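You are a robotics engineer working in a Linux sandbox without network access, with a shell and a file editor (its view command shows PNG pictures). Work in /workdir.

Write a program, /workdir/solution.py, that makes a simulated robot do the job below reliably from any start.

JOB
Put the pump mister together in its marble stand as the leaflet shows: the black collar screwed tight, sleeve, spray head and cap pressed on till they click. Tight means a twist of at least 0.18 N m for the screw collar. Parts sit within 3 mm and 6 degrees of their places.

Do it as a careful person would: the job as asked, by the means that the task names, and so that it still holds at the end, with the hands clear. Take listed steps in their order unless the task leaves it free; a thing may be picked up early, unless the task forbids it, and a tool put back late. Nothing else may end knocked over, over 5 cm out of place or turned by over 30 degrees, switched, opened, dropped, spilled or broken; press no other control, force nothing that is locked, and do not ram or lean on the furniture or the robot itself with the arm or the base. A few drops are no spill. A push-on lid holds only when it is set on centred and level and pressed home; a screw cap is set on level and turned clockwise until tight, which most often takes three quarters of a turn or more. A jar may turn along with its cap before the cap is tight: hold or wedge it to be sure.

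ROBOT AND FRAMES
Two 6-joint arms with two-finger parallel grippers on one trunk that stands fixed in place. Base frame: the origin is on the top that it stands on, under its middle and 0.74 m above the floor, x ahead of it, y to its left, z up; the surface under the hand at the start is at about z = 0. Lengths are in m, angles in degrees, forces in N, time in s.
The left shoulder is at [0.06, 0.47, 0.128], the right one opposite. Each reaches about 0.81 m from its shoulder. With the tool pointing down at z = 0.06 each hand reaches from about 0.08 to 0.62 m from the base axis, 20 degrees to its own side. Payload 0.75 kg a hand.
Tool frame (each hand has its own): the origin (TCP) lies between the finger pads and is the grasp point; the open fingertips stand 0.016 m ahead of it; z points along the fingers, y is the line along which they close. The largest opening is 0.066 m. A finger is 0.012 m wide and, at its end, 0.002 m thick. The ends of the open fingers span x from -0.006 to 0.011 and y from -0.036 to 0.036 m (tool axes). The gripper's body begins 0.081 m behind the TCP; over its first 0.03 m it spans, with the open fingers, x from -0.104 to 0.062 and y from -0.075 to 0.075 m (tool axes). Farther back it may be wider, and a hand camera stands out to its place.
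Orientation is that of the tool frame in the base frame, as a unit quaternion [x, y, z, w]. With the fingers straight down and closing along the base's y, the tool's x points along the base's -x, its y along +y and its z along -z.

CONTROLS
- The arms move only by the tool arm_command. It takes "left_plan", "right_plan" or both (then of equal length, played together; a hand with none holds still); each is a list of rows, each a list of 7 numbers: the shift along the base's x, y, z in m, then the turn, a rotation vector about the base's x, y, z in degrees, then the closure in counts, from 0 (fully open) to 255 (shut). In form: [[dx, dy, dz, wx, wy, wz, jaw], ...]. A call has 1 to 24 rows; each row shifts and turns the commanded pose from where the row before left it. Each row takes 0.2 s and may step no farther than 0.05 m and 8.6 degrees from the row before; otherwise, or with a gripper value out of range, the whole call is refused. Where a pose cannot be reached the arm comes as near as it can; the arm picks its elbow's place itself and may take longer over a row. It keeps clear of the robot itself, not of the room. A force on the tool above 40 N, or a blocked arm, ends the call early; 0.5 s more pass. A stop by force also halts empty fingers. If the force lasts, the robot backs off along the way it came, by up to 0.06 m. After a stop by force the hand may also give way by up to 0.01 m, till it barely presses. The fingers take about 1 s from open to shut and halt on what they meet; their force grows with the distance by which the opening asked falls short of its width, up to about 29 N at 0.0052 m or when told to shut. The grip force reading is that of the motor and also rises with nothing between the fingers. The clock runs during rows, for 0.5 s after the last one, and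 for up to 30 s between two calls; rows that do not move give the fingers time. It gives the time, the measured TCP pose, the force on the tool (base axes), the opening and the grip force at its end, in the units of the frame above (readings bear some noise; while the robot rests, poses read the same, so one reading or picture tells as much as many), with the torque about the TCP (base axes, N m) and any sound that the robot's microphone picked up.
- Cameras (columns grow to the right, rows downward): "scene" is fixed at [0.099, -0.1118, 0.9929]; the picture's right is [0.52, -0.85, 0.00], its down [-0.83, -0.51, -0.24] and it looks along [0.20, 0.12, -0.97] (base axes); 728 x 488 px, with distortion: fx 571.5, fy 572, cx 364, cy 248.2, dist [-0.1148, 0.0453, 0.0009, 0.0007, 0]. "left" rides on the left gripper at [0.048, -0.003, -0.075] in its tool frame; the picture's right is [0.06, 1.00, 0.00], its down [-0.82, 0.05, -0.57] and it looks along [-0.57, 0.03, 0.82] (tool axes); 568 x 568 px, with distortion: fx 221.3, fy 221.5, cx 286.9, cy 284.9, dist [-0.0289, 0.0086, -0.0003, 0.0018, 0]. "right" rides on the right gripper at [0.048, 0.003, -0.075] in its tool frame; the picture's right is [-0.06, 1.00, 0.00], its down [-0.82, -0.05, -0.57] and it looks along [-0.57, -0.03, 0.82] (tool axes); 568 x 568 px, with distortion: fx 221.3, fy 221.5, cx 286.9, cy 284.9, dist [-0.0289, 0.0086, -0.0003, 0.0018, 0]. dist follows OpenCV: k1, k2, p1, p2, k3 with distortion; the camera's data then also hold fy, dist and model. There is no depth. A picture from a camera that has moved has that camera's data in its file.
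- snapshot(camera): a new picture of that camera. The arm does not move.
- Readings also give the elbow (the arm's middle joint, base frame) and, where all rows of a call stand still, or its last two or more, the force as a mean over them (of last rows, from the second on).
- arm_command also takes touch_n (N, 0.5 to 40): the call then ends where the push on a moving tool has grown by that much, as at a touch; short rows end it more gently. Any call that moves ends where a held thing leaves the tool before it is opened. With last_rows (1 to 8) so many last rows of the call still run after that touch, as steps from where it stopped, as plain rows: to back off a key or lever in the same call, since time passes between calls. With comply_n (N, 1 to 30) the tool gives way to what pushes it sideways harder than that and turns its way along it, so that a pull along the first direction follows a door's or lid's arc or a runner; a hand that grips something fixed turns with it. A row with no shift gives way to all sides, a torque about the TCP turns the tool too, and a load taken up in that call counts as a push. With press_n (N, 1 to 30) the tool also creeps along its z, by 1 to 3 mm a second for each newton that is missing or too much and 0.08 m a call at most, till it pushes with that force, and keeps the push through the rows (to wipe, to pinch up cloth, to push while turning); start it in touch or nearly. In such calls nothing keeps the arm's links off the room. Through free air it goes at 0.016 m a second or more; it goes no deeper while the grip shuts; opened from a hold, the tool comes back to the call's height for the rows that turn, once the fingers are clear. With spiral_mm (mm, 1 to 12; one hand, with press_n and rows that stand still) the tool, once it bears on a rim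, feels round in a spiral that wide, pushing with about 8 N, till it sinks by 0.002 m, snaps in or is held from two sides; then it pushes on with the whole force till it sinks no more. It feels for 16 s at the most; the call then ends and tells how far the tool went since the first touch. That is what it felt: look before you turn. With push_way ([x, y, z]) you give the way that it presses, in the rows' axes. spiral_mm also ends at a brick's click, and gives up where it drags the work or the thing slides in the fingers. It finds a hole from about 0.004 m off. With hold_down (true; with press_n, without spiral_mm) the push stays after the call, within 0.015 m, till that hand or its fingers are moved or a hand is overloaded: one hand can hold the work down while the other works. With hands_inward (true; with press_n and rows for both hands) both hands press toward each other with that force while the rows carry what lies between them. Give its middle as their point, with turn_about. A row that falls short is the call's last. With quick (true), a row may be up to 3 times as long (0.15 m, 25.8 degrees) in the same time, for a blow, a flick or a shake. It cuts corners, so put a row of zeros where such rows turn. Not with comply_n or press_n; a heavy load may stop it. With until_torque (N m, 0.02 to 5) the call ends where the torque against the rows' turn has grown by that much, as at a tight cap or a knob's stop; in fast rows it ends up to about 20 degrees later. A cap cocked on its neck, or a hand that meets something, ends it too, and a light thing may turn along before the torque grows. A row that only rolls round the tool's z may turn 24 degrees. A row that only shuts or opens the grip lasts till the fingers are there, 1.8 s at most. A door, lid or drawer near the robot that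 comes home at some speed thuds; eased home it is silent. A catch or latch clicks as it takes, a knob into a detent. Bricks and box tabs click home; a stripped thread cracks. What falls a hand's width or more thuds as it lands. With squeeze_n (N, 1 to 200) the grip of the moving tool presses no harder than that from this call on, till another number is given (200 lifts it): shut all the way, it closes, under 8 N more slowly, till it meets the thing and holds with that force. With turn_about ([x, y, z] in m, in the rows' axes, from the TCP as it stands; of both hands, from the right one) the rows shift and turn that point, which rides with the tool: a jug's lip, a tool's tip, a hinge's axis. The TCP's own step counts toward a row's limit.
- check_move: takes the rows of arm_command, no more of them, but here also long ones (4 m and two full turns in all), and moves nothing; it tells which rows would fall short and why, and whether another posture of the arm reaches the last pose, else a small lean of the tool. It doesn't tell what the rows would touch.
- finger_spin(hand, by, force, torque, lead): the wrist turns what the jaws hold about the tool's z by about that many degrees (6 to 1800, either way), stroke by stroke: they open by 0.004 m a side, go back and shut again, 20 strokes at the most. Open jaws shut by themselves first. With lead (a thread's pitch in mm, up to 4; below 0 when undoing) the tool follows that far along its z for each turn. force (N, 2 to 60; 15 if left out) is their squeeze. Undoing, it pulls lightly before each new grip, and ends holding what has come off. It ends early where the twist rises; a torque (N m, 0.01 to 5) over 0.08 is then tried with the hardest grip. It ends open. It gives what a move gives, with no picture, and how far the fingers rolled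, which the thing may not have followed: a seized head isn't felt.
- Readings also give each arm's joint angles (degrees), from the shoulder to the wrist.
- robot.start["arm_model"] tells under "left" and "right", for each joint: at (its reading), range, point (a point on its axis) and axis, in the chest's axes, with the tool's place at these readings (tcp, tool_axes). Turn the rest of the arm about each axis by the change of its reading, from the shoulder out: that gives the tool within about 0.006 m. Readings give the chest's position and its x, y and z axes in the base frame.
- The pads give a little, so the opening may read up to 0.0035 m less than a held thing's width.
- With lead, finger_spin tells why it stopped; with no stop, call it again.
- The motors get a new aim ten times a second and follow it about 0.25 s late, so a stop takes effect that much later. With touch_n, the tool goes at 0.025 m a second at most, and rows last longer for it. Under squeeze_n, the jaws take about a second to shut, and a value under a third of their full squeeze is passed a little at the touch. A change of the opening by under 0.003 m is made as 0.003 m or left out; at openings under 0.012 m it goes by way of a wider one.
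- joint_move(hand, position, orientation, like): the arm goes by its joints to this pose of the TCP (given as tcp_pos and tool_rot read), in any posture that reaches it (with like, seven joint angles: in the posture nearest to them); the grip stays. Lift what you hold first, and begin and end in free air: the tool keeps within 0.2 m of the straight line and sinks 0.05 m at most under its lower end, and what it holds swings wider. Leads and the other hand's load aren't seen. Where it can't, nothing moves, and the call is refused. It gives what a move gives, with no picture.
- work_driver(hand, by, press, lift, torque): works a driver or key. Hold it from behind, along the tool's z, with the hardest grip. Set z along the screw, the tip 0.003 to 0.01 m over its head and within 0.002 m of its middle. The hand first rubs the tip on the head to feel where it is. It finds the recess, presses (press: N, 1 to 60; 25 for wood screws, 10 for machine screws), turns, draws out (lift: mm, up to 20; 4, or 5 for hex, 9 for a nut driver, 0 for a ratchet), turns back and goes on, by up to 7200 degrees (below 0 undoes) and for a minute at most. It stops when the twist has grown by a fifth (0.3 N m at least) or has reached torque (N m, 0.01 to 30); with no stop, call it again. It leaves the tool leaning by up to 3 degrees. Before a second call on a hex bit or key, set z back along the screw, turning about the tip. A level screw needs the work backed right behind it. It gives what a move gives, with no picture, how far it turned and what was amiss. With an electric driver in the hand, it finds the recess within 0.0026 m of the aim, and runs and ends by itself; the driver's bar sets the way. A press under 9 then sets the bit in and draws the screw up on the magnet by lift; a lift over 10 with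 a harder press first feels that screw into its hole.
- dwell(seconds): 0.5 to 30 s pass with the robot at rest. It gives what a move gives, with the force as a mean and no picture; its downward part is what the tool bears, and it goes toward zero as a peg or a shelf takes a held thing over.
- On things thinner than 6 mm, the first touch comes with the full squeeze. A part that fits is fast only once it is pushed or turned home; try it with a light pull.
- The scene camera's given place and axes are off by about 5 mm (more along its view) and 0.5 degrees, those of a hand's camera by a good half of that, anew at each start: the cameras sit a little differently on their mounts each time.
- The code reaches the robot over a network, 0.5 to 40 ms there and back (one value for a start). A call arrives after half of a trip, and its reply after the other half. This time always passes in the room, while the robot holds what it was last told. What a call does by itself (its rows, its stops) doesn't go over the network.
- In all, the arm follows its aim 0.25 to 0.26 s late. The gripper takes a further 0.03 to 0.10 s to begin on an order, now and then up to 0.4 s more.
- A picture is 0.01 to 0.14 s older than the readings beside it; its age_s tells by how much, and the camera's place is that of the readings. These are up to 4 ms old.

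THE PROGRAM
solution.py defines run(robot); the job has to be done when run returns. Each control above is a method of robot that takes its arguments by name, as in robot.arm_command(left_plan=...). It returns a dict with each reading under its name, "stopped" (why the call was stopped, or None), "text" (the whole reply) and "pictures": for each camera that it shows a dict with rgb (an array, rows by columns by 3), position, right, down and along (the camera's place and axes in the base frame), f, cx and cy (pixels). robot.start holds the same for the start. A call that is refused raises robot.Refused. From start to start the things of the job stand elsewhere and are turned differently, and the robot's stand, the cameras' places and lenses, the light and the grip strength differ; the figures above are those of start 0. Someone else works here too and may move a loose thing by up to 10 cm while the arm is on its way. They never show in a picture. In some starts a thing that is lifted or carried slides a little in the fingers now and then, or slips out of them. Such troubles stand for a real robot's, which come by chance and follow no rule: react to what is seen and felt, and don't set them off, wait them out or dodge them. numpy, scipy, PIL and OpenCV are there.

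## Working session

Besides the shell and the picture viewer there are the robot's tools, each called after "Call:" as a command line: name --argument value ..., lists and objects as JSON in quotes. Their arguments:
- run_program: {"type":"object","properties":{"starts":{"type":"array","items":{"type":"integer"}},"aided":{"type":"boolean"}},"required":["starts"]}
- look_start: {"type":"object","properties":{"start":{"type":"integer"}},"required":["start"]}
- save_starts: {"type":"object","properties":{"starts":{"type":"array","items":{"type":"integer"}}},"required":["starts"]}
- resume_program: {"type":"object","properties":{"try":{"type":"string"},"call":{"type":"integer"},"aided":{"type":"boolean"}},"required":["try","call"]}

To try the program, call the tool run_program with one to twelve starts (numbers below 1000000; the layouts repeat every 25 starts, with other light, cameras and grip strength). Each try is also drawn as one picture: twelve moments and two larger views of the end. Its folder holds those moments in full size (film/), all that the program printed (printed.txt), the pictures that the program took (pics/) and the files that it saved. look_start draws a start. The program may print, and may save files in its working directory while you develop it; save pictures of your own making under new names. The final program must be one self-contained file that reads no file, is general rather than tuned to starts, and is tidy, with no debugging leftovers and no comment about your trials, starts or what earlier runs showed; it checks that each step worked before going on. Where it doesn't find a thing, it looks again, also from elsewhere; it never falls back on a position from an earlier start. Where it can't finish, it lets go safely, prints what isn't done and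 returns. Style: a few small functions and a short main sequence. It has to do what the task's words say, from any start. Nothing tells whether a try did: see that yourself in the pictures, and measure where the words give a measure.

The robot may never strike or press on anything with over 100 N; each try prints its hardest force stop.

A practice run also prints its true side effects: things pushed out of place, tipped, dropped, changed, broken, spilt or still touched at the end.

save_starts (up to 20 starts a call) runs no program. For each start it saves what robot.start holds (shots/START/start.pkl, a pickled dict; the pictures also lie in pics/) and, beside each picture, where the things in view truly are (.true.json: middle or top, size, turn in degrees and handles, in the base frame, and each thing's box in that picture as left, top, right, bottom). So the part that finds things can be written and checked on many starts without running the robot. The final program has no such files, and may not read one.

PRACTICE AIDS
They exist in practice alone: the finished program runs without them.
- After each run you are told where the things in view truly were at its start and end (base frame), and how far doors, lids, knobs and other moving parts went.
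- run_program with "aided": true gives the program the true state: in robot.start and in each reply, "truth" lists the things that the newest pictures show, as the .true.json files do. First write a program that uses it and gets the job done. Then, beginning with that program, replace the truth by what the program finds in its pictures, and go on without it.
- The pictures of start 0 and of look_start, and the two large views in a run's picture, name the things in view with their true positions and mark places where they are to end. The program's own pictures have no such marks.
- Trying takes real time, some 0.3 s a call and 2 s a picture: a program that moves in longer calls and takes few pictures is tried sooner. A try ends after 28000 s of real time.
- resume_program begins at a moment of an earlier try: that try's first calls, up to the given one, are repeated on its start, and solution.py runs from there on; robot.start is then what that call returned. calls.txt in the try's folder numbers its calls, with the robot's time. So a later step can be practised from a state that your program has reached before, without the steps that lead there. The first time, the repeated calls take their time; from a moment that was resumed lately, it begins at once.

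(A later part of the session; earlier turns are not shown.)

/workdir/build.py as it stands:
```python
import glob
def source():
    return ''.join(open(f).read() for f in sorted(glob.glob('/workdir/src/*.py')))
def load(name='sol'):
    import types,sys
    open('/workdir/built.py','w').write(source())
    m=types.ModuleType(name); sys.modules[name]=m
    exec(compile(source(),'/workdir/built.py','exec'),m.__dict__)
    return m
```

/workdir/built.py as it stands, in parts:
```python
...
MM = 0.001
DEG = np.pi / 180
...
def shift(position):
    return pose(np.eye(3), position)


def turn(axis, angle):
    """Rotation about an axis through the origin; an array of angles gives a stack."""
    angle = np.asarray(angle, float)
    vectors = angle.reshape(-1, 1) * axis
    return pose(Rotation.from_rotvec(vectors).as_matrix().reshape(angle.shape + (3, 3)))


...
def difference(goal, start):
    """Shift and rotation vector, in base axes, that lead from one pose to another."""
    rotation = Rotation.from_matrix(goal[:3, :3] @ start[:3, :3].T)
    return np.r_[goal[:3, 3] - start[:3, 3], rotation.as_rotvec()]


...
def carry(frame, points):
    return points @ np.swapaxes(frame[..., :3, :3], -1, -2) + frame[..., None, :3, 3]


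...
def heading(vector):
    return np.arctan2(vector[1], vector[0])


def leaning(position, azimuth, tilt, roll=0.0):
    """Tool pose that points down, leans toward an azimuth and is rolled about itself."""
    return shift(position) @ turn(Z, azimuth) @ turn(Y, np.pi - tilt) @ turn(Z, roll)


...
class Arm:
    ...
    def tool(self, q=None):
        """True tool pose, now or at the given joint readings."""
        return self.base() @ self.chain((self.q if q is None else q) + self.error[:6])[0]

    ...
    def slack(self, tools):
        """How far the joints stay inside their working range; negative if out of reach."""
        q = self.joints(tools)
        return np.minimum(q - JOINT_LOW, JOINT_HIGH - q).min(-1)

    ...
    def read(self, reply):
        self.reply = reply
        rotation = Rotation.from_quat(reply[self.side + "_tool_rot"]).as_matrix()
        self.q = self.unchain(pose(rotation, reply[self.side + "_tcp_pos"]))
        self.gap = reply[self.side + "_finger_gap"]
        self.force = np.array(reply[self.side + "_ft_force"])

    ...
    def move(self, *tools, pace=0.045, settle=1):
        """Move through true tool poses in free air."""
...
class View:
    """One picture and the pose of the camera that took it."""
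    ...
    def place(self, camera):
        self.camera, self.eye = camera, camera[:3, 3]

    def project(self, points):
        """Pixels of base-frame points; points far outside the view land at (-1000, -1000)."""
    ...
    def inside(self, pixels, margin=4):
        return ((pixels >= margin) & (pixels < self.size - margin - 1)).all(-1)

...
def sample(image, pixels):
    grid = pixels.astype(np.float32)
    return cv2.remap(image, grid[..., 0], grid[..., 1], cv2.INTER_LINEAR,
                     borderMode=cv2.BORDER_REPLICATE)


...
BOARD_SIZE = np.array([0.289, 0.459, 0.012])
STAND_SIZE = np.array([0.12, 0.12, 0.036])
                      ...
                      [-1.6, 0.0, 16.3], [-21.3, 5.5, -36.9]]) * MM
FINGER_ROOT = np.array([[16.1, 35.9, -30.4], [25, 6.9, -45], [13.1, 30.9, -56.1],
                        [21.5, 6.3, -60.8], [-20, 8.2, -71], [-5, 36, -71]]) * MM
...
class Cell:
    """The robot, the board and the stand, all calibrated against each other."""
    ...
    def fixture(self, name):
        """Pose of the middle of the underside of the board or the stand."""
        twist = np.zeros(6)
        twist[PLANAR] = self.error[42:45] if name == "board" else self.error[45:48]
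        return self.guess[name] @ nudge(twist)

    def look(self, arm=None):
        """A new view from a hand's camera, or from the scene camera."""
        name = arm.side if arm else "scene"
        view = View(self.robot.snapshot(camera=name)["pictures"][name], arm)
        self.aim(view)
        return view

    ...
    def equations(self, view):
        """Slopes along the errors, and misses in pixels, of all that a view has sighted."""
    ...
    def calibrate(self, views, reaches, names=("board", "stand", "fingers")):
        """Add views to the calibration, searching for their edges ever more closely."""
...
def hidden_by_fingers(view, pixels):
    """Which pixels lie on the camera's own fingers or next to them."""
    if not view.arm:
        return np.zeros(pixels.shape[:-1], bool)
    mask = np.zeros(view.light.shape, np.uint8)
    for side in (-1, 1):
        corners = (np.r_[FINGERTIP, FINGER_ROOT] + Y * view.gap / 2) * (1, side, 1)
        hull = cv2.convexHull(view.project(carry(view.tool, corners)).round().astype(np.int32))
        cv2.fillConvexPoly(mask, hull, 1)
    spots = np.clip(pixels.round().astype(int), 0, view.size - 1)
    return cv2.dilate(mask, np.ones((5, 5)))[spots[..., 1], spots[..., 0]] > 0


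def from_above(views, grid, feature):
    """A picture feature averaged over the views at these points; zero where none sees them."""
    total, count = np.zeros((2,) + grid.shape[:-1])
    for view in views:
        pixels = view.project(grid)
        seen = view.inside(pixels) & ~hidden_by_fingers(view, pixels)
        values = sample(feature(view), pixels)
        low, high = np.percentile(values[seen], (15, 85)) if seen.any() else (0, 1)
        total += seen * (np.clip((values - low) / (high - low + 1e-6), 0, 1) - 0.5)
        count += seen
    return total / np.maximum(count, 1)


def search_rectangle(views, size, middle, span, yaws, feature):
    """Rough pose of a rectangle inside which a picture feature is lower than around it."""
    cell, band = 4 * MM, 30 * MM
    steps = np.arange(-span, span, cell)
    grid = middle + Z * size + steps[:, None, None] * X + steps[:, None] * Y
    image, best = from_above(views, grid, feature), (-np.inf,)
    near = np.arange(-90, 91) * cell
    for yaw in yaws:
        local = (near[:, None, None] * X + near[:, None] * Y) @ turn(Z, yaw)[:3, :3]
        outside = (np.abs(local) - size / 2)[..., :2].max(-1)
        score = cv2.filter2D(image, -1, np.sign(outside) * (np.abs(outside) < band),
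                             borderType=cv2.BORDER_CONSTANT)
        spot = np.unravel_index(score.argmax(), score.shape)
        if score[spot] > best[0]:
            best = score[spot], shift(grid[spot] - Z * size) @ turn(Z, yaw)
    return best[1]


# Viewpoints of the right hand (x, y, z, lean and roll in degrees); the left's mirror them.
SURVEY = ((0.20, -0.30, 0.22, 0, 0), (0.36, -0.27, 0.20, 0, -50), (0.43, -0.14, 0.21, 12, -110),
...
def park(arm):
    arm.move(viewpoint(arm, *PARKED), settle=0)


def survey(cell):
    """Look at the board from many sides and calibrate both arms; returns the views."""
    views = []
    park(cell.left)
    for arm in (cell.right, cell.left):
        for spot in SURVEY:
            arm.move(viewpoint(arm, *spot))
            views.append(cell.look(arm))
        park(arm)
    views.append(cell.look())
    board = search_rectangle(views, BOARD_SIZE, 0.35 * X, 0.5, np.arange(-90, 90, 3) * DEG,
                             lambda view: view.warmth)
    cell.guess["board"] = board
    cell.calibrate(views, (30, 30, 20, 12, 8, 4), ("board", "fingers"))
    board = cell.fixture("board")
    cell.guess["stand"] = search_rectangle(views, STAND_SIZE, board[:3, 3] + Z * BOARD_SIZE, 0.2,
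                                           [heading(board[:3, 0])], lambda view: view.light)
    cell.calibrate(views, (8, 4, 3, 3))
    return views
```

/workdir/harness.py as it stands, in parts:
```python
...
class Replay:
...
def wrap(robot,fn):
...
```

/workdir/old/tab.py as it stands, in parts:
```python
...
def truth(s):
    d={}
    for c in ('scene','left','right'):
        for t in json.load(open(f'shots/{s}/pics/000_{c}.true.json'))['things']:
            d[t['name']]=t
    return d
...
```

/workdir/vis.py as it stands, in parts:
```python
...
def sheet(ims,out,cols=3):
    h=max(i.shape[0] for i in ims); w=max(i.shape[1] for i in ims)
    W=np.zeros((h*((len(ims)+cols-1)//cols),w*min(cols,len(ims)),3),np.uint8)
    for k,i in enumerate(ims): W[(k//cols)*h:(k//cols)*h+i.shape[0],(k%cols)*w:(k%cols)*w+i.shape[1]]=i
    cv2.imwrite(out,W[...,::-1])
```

View /workdir/v/a.png

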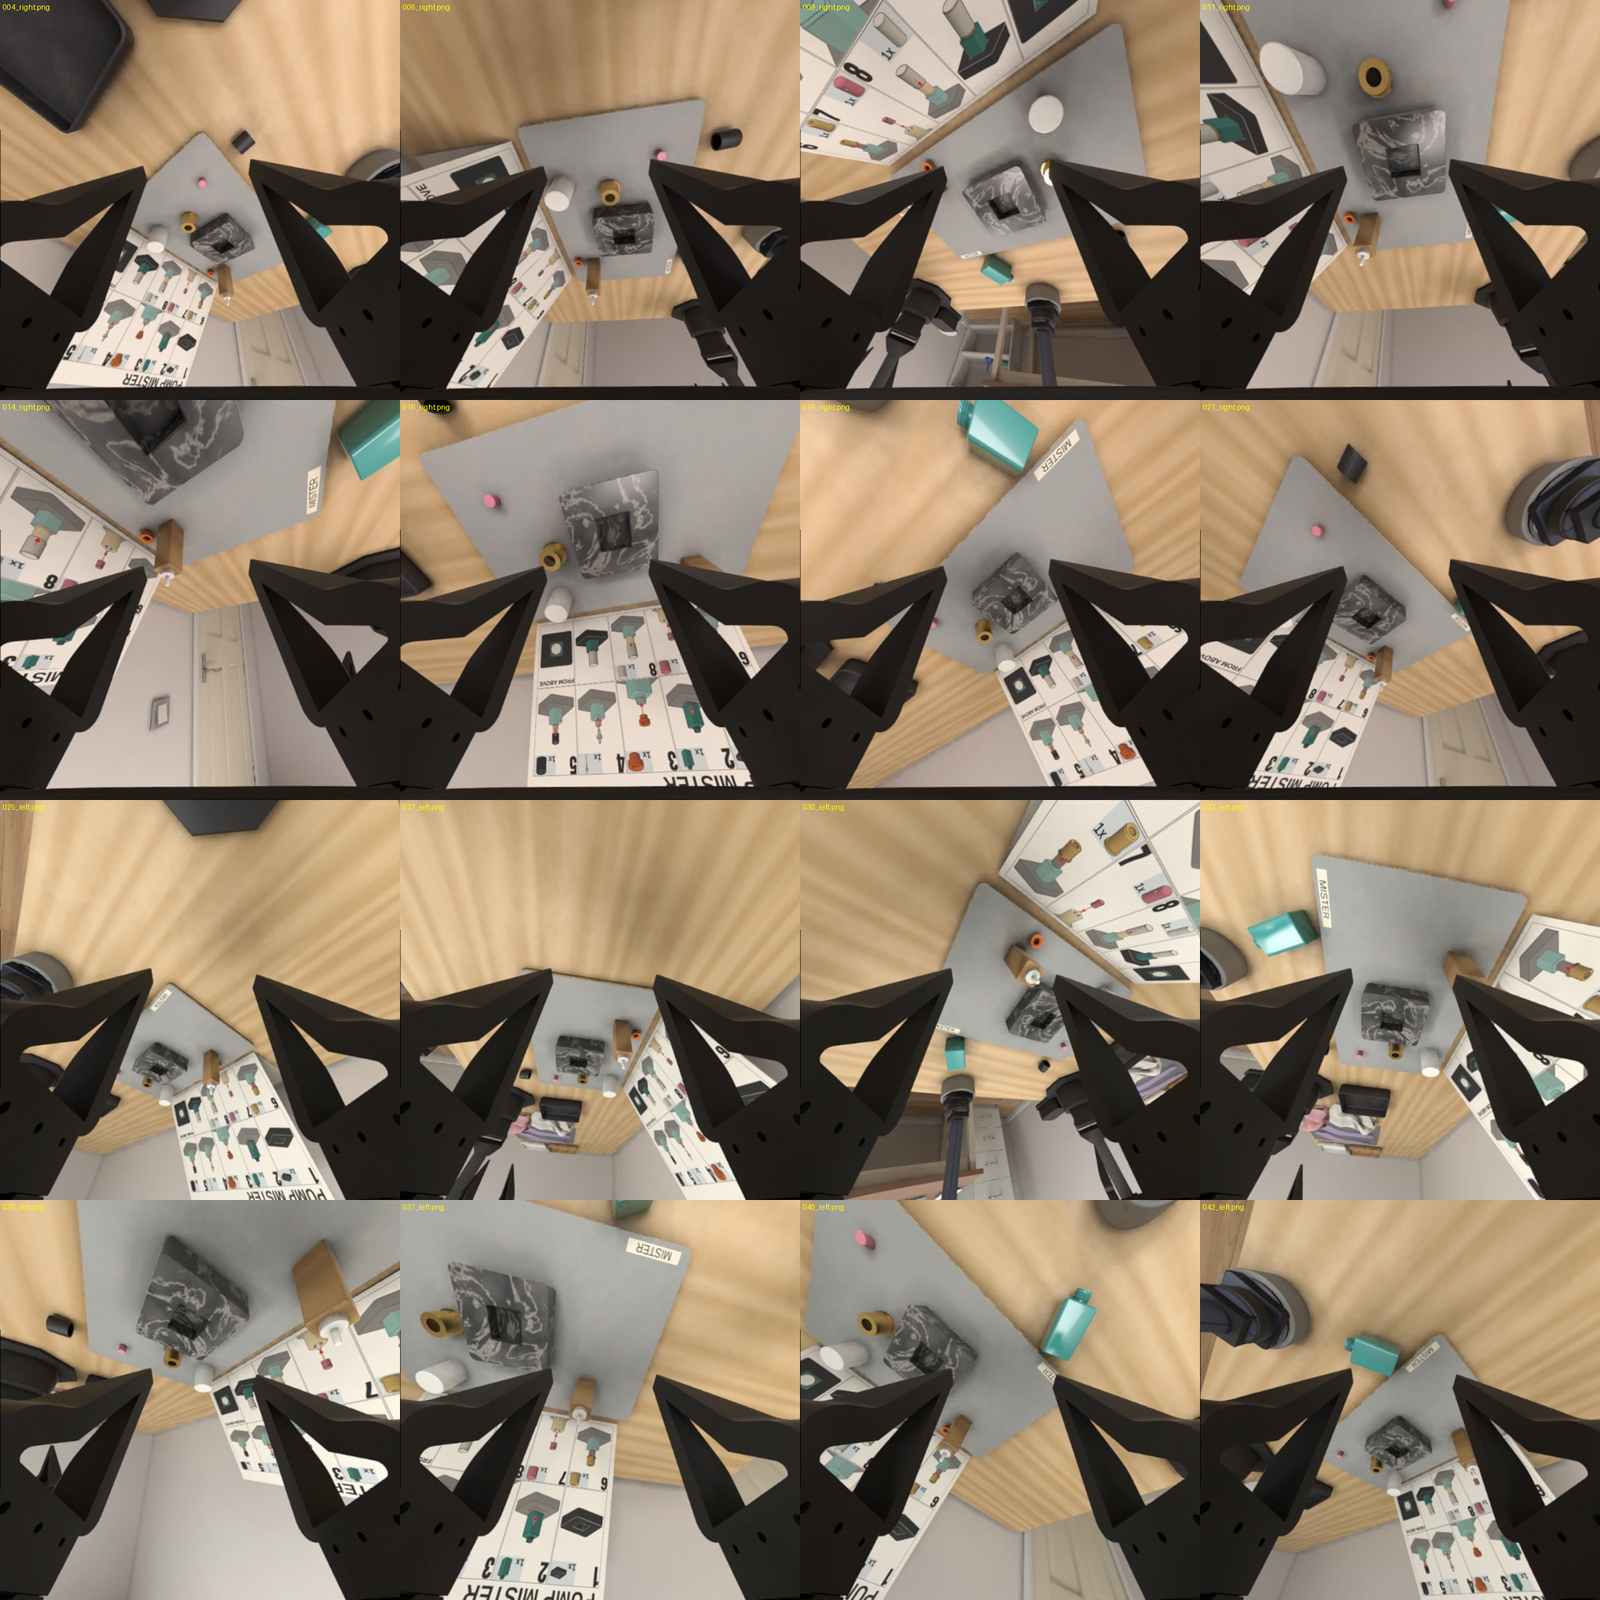

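```bash
cd /workdir; python3 - <<'E'
s=open('src/d_cell.py').read()
a=s.index('def from_above'); b=s.index('def search_rectangle')
s=s[:a]+'''def from_above(views, grid, feature):
    """How high a picture feature is at these points, in the views that see it highest."""
    total, count = np.zeros((2,) + grid.shape[:-1])
    for view in views:
        pixels = view.project(grid)
        seen = view.inside(pixels) & ~hidden_by_fingers(view, pixels)
        values = sample(feature(view), pixels)
        low, high = np.percentile(values[seen], (5, 75)) if seen.any() else (0, 1)
        total += seen * np.clip((values - low) / (high - low + 1e-6), 0, 1) ** 2
        count += seen
    return np.where(count > 0, np.sqrt(total / np.maximum(count, 1)), 0.5)


'''+s[b:]
open('/tmp/d_try.py','w').write(s)
E
cat > t1.py <<'E'
import build,pickle,numpy as np,time,cv2,harness,vis
S=build.load(); globals().update(S.__dict__)
ims=[]
for run in ('007_start0','007_start3','007_start11'):
    c=Cell(harness.Replay('runs/'+run)); views=survey(c)
    steps=np.arange(-.2,.2,.002); grid=np.array([.35,-.06,.048])+steps[:,None,None]*X+steps[:,None]*Y
    L=[]
    for v in views:
        px=v.project(grid); seen=v.inside(px)&~hidden_by_fingers(v,px); val=sample(v.light,px)
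        L.append(np.where(seen,val/np.median(val[seen]),np.nan))
    L=np.array(L)
    for f in (np.nanmean(L,0),np.nanpercentile(L,80,axis=0),np.nanmax(L,0)):
        ims.append(cv2.resize(np.clip(f*170,0,255).astype(np.uint8),None,fx=2,fy=2)[...,None].repeat(3,2))
v=views[3]; m=hidden_by_fingers(v,np.stack(np.meshgrid(np.arange(568),np.arange(568)),-1).astype(float))
im=v.rgb.astype(np.uint8); im[m,0]=150; ims[-1]=cv2.resize(im,(400,400))
vis.sheet(ims,'v/a.png',3)
E
python3 t1.py
```

```text
(no output)
```

View /workdir/v/a.png

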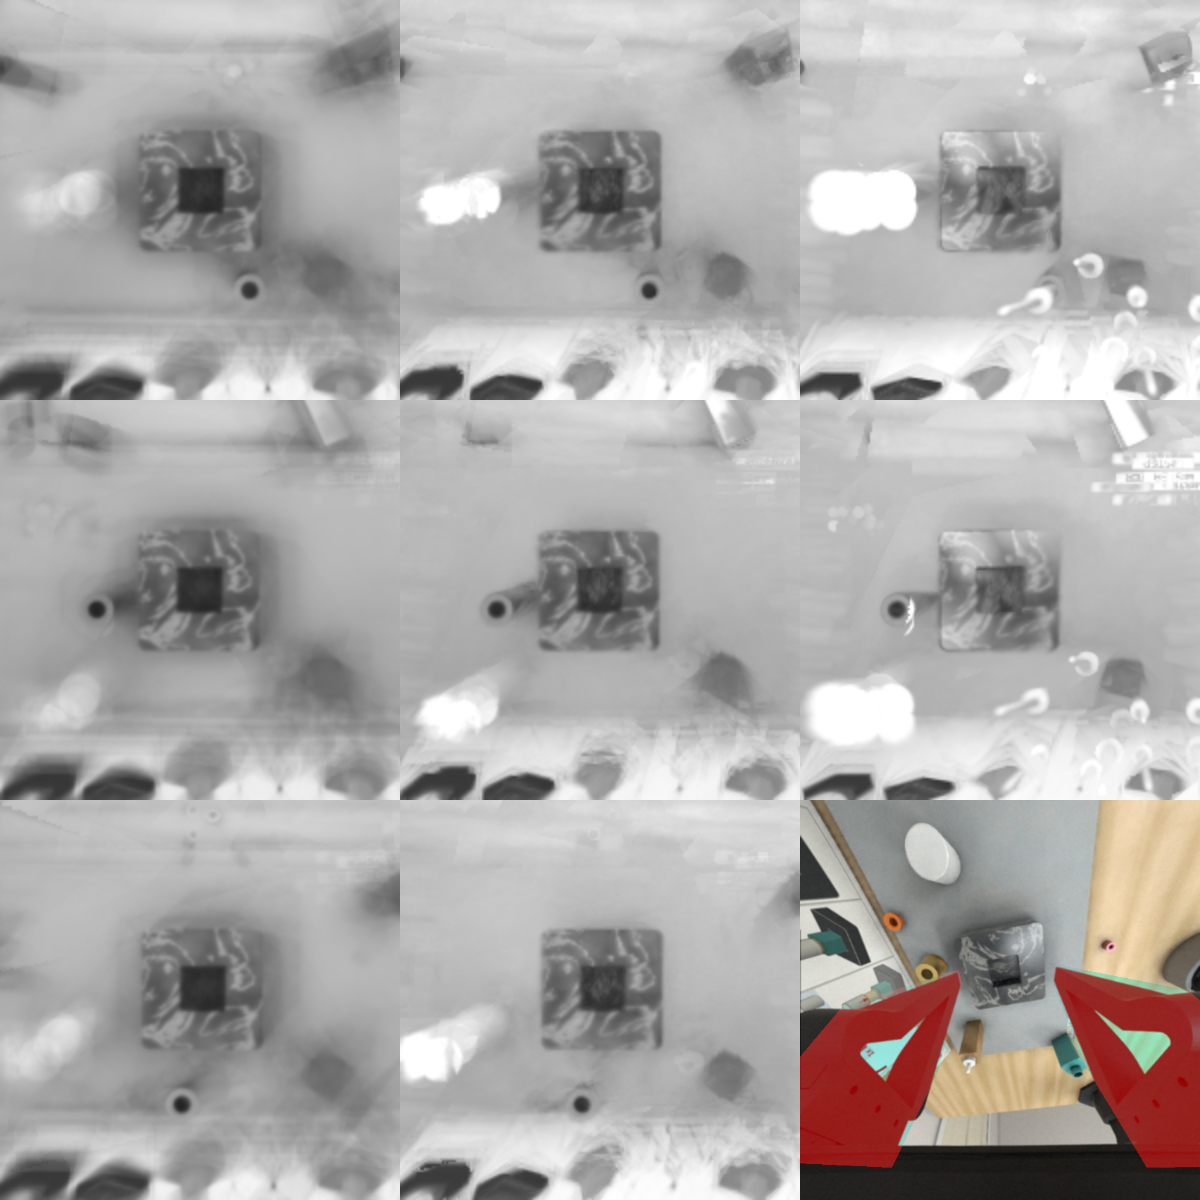

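```bash
cd /workdir; python3 - <<'E'
s=open('src/d_cell.py').read()
s=s.replace("[16.1, 35.9, -30.4], [25, 6.9, -45], [13.1, 30.9, -56.1],","[16.1, 35.9, -30.4], [25, 6.9, -45], [13, 52, -42],")
s=s.replace("""    mask = np.zeros(view.light.shape, np.uint8)
    for side""","""    mask = np.zeros(view.light.shape, np.uint8)
    mask[int(0.83 * len(mask)):] = 1        # the gripper's body
    for side""")
s=s.replace("""        low, high = np.percentile(values[seen], (15, 85)) if seen.any() else (0, 1)
""","""        low, high = np.percentile(values[seen], (3, 60)) if seen.any() else (0, 1)
""")
s=s.replace("""        score = cv2.filter2D(image, -1, np.sign(outside) * (np.abs(outside) < band),
                             borderType=cv2.BORDER_CONSTANT)
""","""        outer, inner = (0 < outside) & (outside < band), (-band < outside) & (outside < 0)
        score = cv2.filter2D(image, -1, outer / outer.sum() - inner / inner.sum())
""")
s=s.replace("cell, band = 4 * MM, 30 * MM","cell, band = 4 * MM, size[0] / 10")
open('src/d_cell.py','w').write(s)
E
cat > t1.py <<'E'
import build,pickle,numpy as np,time,cv2,harness,vis
S=build.load(); globals().update(S.__dict__)
np.set_printoptions(precision=2,suppress=True,linewidth=160)
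for run in ('007_start0','007_start3','007_start11'):
    t=time.time()
    c=Cell(harness.Replay('runs/'+run)); views=survey(c)
    for n in('board','stand'): print(n,c.guess[n][:3,3]/MM,c.fixture(n)[:3,3]/MM,heading(c.fixture(n)[:3,0])/DEG)
    print([[round(float(np.median(np.abs(m))),2) for d,m in c.equations(v)] for v in views],time.time()-t)
E
python3 t1.py
cat > solution.py <<'E'
import sys; sys.path.insert(0,'/workdir')
import harness, build, pickle
S=build.load(); globals().update({k:v for k,v in S.__dict__.items() if not k.startswith('__')})
def best_view(cell,p,dist,elev,az,arms):
    """camera looks at p from elevation/azimuth, p in the upper part of the picture"""
    for arm in arms:
        for up in (30,20,10,38,0):
            for daz in (0,20,-20,40,-40):
                # tool tilt such that the ray 'up' deg above the optical axis has the given elevation
                tilt=(90-elev)-35+up
                T=leaning([0,0,0],az+daz*DEG,tilt*DEG)
                ray=turn(Z,az+daz*DEG)[:3,:3]@np.array([np.cos(elev*DEG),0,-np.sin(elev*DEG)])
                cam=(T@arm.mount)[:3,3]
                T[:3,3]=p-dist*ray-cam
                tips=carry(T,np.array([[0,0,.017],[.062,0,-.081],[-.104,0,-.081]]))
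                if arm.slack(T)>3*DEG and tips[:,2].min()>p[2]+0.035 and tips[0,2]>0.075 and (np.linalg.norm(tips[0,:2]-[.425,.065])>.07 or tips[0,2]>.135): return arm,T
    return None,None
def main(robot):
    cell=Cell(robot)
    views=survey(cell)
    out=[]
    for n in ("square mister bottle","neck bush","spray pump","screw collar","gold sleeve","spray head","tall mister cap","marble mister stand"):
        t=robot.truth[n]; p=np.array(t['centre']); p[2]=t['foot_top_z'][1]-0.01
        arms=cell.arms if p[1]>0.02 else cell.arms[::-1]
        for elev,daz in ((88,0),(65,-50),(55,50),(35,0)):
            for dist in (0.11,0.13,0.15,0.18):
                arm,T=best_view(cell,p,dist,elev,heading(p-arms[0].shoulder)+daz*DEG,arms[:1])
                if arm: break
            if not arm: print('no view',n,elev); continue
            hi=T.copy(); hi[2,3]=max(0.2,hi[2,3]); hi2=arm.tool(); hi2[2,3]=max(0.2,hi2[2,3])
            if arm.slack(hi)<0: hi[2,3]=max(0.17,T[2,3])
            arm.move(hi2,hi,T)
            v=cell.look(arm); out.append((n,len(robot.log)-1,v.q,arm.side)); views.append(v)
            print(n,elev,dist,difference(T,arm.tool())/MM)
        hi2=arm and arm.tool()
        a=arms[0]; hi2=a.tool(); hi2[2,3]=max(0.2,hi2[2,3]); a.move(hi2); park(a)
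    cell.calibrate(views,(4,3,3))
    pickle.dump(([(n,i,v.camera,v.tool) for (n,i,_,_),v in zip(out,views[17:])],cell.fixture('stand'),cell.fixture('board')),open('close.pkl','wb'))
def run(robot):
    np.set_printoptions(precision=2,suppress=True,linewidth=160)
    harness.wrap(robot,main)
E
```

```text
board [342. -64.   0.] [350.27 -60.28   0.  ] 0.006255842201023141
stand [ 518.21 -256.51   12.  ] [ 514.86 -261.8    12.  ] 1.8078738834567194
[[0.11, 1.12, 0.06], [0.09, 0.1, 0.07], [0.11, nan, 0.08], [0.17, nan, 0.07], [0.12, nan, 0.08], [0.13, 2.0, 0.06], [0.19, 1.94, 0.08], [0.22, nan, 0.08], [0.13, 1.42, 0.06], [0.18, 1.79, 0.05], [0.17, 1.22, 0.09], [0.16, 1.91, 0.08], [0.41, 2.01, 0.07], [0.1, nan, 0.08], [0.09, nan, 0.08], [0.17, 0.98, 0.07], [0.06, 0.39]] 1.2511622905731201
board [358. -60.   0.] [349.83 -62.25   0.  ] 4.1322821047611296e-05
stand [ 509.75 -166.25   12.  ] [ 504.82 -166.37   12.  ] 0.6930089135093049
[[0.24, 1.27, 0.13], [0.1, nan, 0.17], [0.09, 1.01, 0.13], [0.13, 1.18, 0.12], [0.12, nan, 0.17], [0.1, 0.92, 0.13], [0.21, 1.28, 0.14], [0.09, nan, 0.15], [0.27, 1.13, 0.11], [0.18, 1.99, 0.12], [0.2, 0.74, 0.14], [0.25, 1.3, 0.15], [0.24, 1.07, 0.14], [0.19, nan, 0.11], [0.08, 1.5, 0.12], [0.12, 1.76, 0.12], [0.07, 2.69]] 1.291762113571167
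board [346. -60.   0.] [348.75 -59.23   0.  ] -0.20505924988102836
stand [ 524.56 -254.93   12.  ] [ 520.95 -253.81   12.  ] 4.036450196986952
[[0.18, 1.02, 0.08], [0.08, 2.03, 0.09], [0.17, 0.38, 0.08], [0.12, nan, 0.1], [0.15, nan, 0.09], [0.09, 0.58, 0.09], [0.12, 1.7, 0.12], [0.1, 0.91, 0.09], [0.21, 2.23, 0.08], [0.23, 0.99, 0.07], [0.15, 0.32, 0.11], [0.26, 1.89, 0.11], [0.19, 2.12, 0.08], [0.24, nan, 0.08], [0.09, 1.64, 0.09], [0.34, 2.7, 0.07], [0.09, 0.9]] 1.1846747398376465
numpy/_core/fromnumeric.py:3860: RuntimeWarning: Mean of empty slice.
  return _methods._mean(a, axis=axis, dtype=dtype,
numpy/_core/_methods.py:144: RuntimeWarning: invalid value encountered in scalar divide
  ret = ret.dtype.type(ret / rcount)
```

Call:
run_program --starts '[0,11]' --aided true

```text
start 0: the program ran to its end; ended at 251 s after 122 calls; force stops 0; side effects: none; picture: runs/008_start0/film.png
truly, at the start (base frame, m): square mister bottle middle [0.207, 0.105, 0.056], turned -157.0 degrees; neck bush middle [0.46, 0.159, 0.02], turned 52.0 degrees; spray pump middle [0.425, 0.065, 0.07], turned 90.0 degrees; screw collar middle [0.215, -0.268, 0.027], turned 134.0 degrees; gold sleeve middle [0.439, -0.011, 0.03], turned -76.0 degrees; spray head middle [0.223, -0.028, 0.02], turned 119.0 degrees; tall mister cap middle [0.342, -0.179, 0.041], turned 119.0 degrees; marble mister stand middle [0.34, -0.06, 0.03], turned -90.0 degrees; mister work board middle [0.35, -0.06, 0.049], turned -90.0 degrees; mister leaflet middle [0.609, -0.074, 0.133], turned -90.0 degrees; black sock tray middle [0.285, -0.525, 0.018], turned -90.0 degrees
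truly, at the end (base frame, m): square mister bottle middle [0.207, 0.105, 0.056], turned -157.0 degrees; neck bush middle [0.46, 0.159, 0.02], turned 52.0 degrees; spray pump middle [0.425, 0.065, 0.07], turned 90.0 degrees; screw collar middle [0.294, -0.225, 0.027], turned 133.0 degrees; gold sleeve middle [0.439, -0.011, 0.03], turned -76.0 degrees; spray head middle [0.223, -0.028, 0.02], turned 119.0 degrees; tall mister cap middle [0.342, -0.179, 0.041], turned 119.0 degrees; black sock tray middle [0.285, -0.525, 0.018], turned -90.0 degrees; marble mister stand middle [0.34, -0.06, 0.03], turned -90.0 degrees; mister work board middle [0.35, -0.06, 0.049], turned -90.0 degrees

start 11: the program ran to its end; ended at 249 s after 120 calls; force stops 0; side effects: none; picture: runs/008_start11/film.png
truly, at the start (base frame, m): square mister bottle middle [0.234, 0.156, 0.056], turned 123.0 degrees; neck bush middle [0.479, -0.155, 0.02], turned -178.0 degrees; spray pump middle [0.425, 0.065, 0.07], turned 90.0 degrees; screw collar middle [0.329, -0.334, 0.014], turned 178.0 degrees; gold sleeve middle [0.455, -0.08, 0.03], turned 34.0 degrees; spray head middle [0.164, -0.057, 0.008], turned 155.0 degrees; tall mister cap middle [0.39, -0.202, 0.041], turned -11.0 degrees; marble mister stand middle [0.34, -0.06, 0.03], turned -90.0 degrees; mister work board middle [0.35, -0.06, 0.049], turned -90.0 degrees; mister leaflet middle [0.608, -0.069, 0.133], turned -90.0 degrees
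truly, at the end (base frame, m): square mister bottle middle [0.234, 0.156, 0.056], turned 123.0 degrees; neck bush middle [0.479, -0.155, 0.02], turned -178.0 degrees; spray pump middle [0.425, 0.065, 0.07], turned 90.0 degrees; screw collar middle [0.329, -0.334, 0.014], turned 178.0 degrees; gold sleeve middle [0.455, -0.08, 0.03], turned 34.0 degrees; spray head middle [0.164, -0.057, 0.008], turned 155.0 degrees; tall mister cap middle [0.39, -0.202, 0.041], turned -11.0 degrees; black sock tray middle [0.285, -0.525, 0.018], turned -90.0 degrees; marble mister stand middle [0.34, -0.06, 0.03], turned -90.0 degrees; mister work board middle [0.35, -0.06, 0.049], turned -90.0 degrees
```

```bash
cd /workdir; cat runs/008_start0/dev.txt | cut -c1-120 | head -40; cat > t1.py <<'E'
import build,pickle,numpy as np,time,cv2,harness,vis
S=build.load(); globals().update(S.__dict__)
np.set_printoptions(precision=2,suppress=True,linewidth=160)
ims=[]
f0=S.cv2.filter2D
def f(im,d,k,**kw):
    r=f0(im,d,k,**kw)
    if im.shape[0]<150: ims.extend([cv2.resize(np.clip((x-x.min())/np.ptp(x)*255,0,255).astype(np.uint8),(400,400))[...,None].repeat(3,2) for x in (im,k,r)])
    return r
S.cv2.filter2D=f
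for run in ('007_start0',):
    c=Cell(harness.Replay('runs/'+run)); views=survey(c)
vis.sheet(ims,'v/a.png',3)
E
python3 t1.py
```

```text
square mister bottle 88 0.13 [ -2.52  -0.48   1.78 -13.14  -3.6    3.03]
square mister bottle 65 0.11 [ 1.15 -1.14  2.38 -5.1   4.45 -1.34]
square mister bottle 55 0.11 [  1.78   0.15   1.74  -7.38 -10.08   2.08]
square mister bottle 35 0.11 [ 1.67  2.91  1.43 -1.59 -2.41  2.43]
neck bush 88 0.15 [  0.24  -3.8    1.35  -7.33 -10.55   3.45]
neck bush 65 0.13 [ 1.89 -0.71  6.48 -8.56 -7.52 -6.28]
neck bush 55 0.13 [  0.18   1.3    3.74  -4.5  -13.32  -4.85]
neck bush 35 0.13 [  4.42   0.67   3.4   -6.2  -12.66   7.1 ]
no view spray pump 88
spray pump 65 0.11 [-1.82 -3.81 -6.66 -1.73  6.79 -7.68]
spray pump 55 0.11 [ -0.53  -0.46   8.26 -13.31 -18.26  -0.27]
spray pump 35 0.11 [ 2.46  2.98 -0.88 -1.39 -2.47  7.91]
screw collar 88 0.15 [ 0.01  2.37  1.68  0.88 -4.68  1.09]
screw collar 65 0.13 [ 0.27  0.1   0.62  3.08 -2.45  5.48]
screw collar 55 0.11 [-2.56  2.71 -0.36  0.97  8.17  0.19]
screw collar 35 0.11 [ 1.68  0.33  0.9   5.82 -1.06 -5.9 ]
no view gold sleeve 88
gold sleeve 65 0.11 [ 2.79 -1.74  6.82  5.52 -7.98 -1.94]
gold sleeve 55 0.15 [ 1.31  0.45  3.73  6.19 -3.25 -0.06]
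gold sleeve 35 0.11 [ 0.29 -1.92 -2.35 -4.08 -2.17  4.4 ]
spray head 88 0.15 [ 4.87  2.55  0.98 10.02 -5.26  2.79]
spray head 65 0.13 [ 1.39  4.14  2.45 -0.8  -6.33  5.77]
spray head 55 0.13 [-1.69  0.28  0.94  1.02 -0.11 -5.68]
spray head 35 0.13 [-2.25  1.03  1.64  7.21 -1.31  2.77]
tall mister cap 88 0.13 [ 5.47 -2.85  2.23  8.31 -0.48 -2.32]
tall mister cap 65 0.11 [  1.35   0.29   0.8   -4.12 -11.74  -0.08]
tall mister cap 55 0.11 [-0.09  4.28  3.72 21.13 -9.31  7.67]
tall mister cap 35 0.11 [-0.29  4.06  1.93 14.44 -2.5   4.48]
marble mister stand 88 0.13 [  8.34  -1.84  13.86  24.47 -17.68   2.01]
marble mister stand 65 0.11 [ 2.12  2.72 -3.61 -8.77 -4.5   0.39]
marble mister stand 55 0.11 [-3.28  3.27  3.07  4.78  2.23  1.07]
marble mister stand 35 0.11 [-1.    1.81  2.1   6.94 -1.61  2.88]
calls 123 real 145
```

View /workdir/v/a.png

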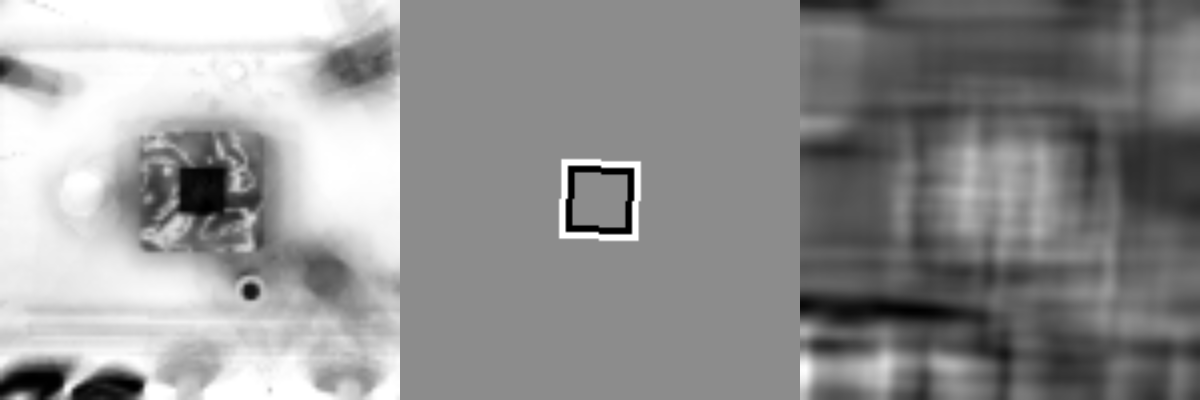

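```bash
cd /workdir; python3 - <<'E'
s=open('src/d_cell.py').read()
a=s.index('def search_rectangle'); b=s.index('# Viewpoints')
s=s[:a]+'''def search_rectangle(views, size, middle, span, yaws, feature):
    """Rough pose of a rectangle inside which a picture feature is lower than around it."""
    steps = np.arange(-125, 126) * 4 * MM
    offsets = steps[:, None, None] * X + steps[:, None] * Y
    image, best = from_above(views, middle + Z * size + offsets, feature), (-np.inf,)
    for yaw in yaws:
        local = offsets @ turn(Z, yaw)[:3, :3]
        outside = (np.abs(local) - size / 2)[..., :2].max(-1)
        outer, inner = np.abs(outside - 0.015) < 0.015, np.abs(outside + 0.03) < 0.03
        score = cv2.filter2D(image, -1, outer / outer.sum() - inner / inner.sum())
        score[(np.abs(local) > span)[..., :2].any(-1)] = -np.inf
        spot = np.unravel_index(score.argmax(), score.shape)
        if score[spot] > best[0]:
            best = score[spot], shift(middle + offsets[spot]) @ turn(Z, yaw)
    return best[1]


'''+s[b:]
s=s.replace("0.35 * X, 0.5, np","0.35 * X, 0.2, np").replace("""board[:3, 3] + Z * BOARD_SIZE, 0.2,
                                           [heading(board[:3, 0])], lambda view: view.light)""","""board[:3, 3] + Z * BOARD_SIZE,
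                                           (BOARD_SIZE - STAND_SIZE) / 2, [heading(board[:3, 0])],
                                           lambda view: view.light)""").replace("(8, 4, 3, 3)","(12, 8, 4, 3, 3)")
open('src/d_cell.py','w').write(s)
E
cat > t1.py <<'E'
import build,pickle,numpy as np,time,cv2,harness,vis,os,sys
import solution as so
np.set_printoptions(precision=2,suppress=True,linewidth=160)
import contextlib,io
for run in ('008_start0','008_start11'):
    os.chdir('/workdir/runs/'+run)
    with contextlib.redirect_stdout(io.StringIO()): so.main(harness.Replay('.'))
    v,st,b=pickle.load(open('close.pkl','rb')); print(st[:3,3]*1000,b[:3,3]*1000)
    log=pickle.load(open('log.pkl','rb'))
    tr={}
    for n,k,r in log[:38]:
        for t in r.get('truth') or []: tr[t['name']]=t
    ims=[]
    for n,i,cam,tool in v:
        for t in log[i][2]['truth']: tr[t['name']]=t
        p=list(log[i][2]['pictures'].values())[0]; V=so.View(p); V.place(cam)
        c=np.array(tr[n]['centre']); 
        if 'pump' in n: c[2]=.1
        u=V.project(c); h=int(max(25,221*max(tr[n]['size'])*(0.4 if 'pump' in n or 'stand' in n else 0.85)/np.linalg.norm(c-V.eye)))
        ims.append(cv2.resize(cv2.getRectSubPix(p['rgb'],(2*h,2*h),tuple(u)),(250,250),interpolation=cv2.INTER_CUBIC))
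    vis.sheet(ims,f'/workdir/v/{run}.png',6)
E
python3 t1.py
```

```text
[339.34 -60.42  12.  ] [349.51 -60.4    0.  ]
[337.54 -58.62  12.  ] [347.6  -58.68   0.  ]
```

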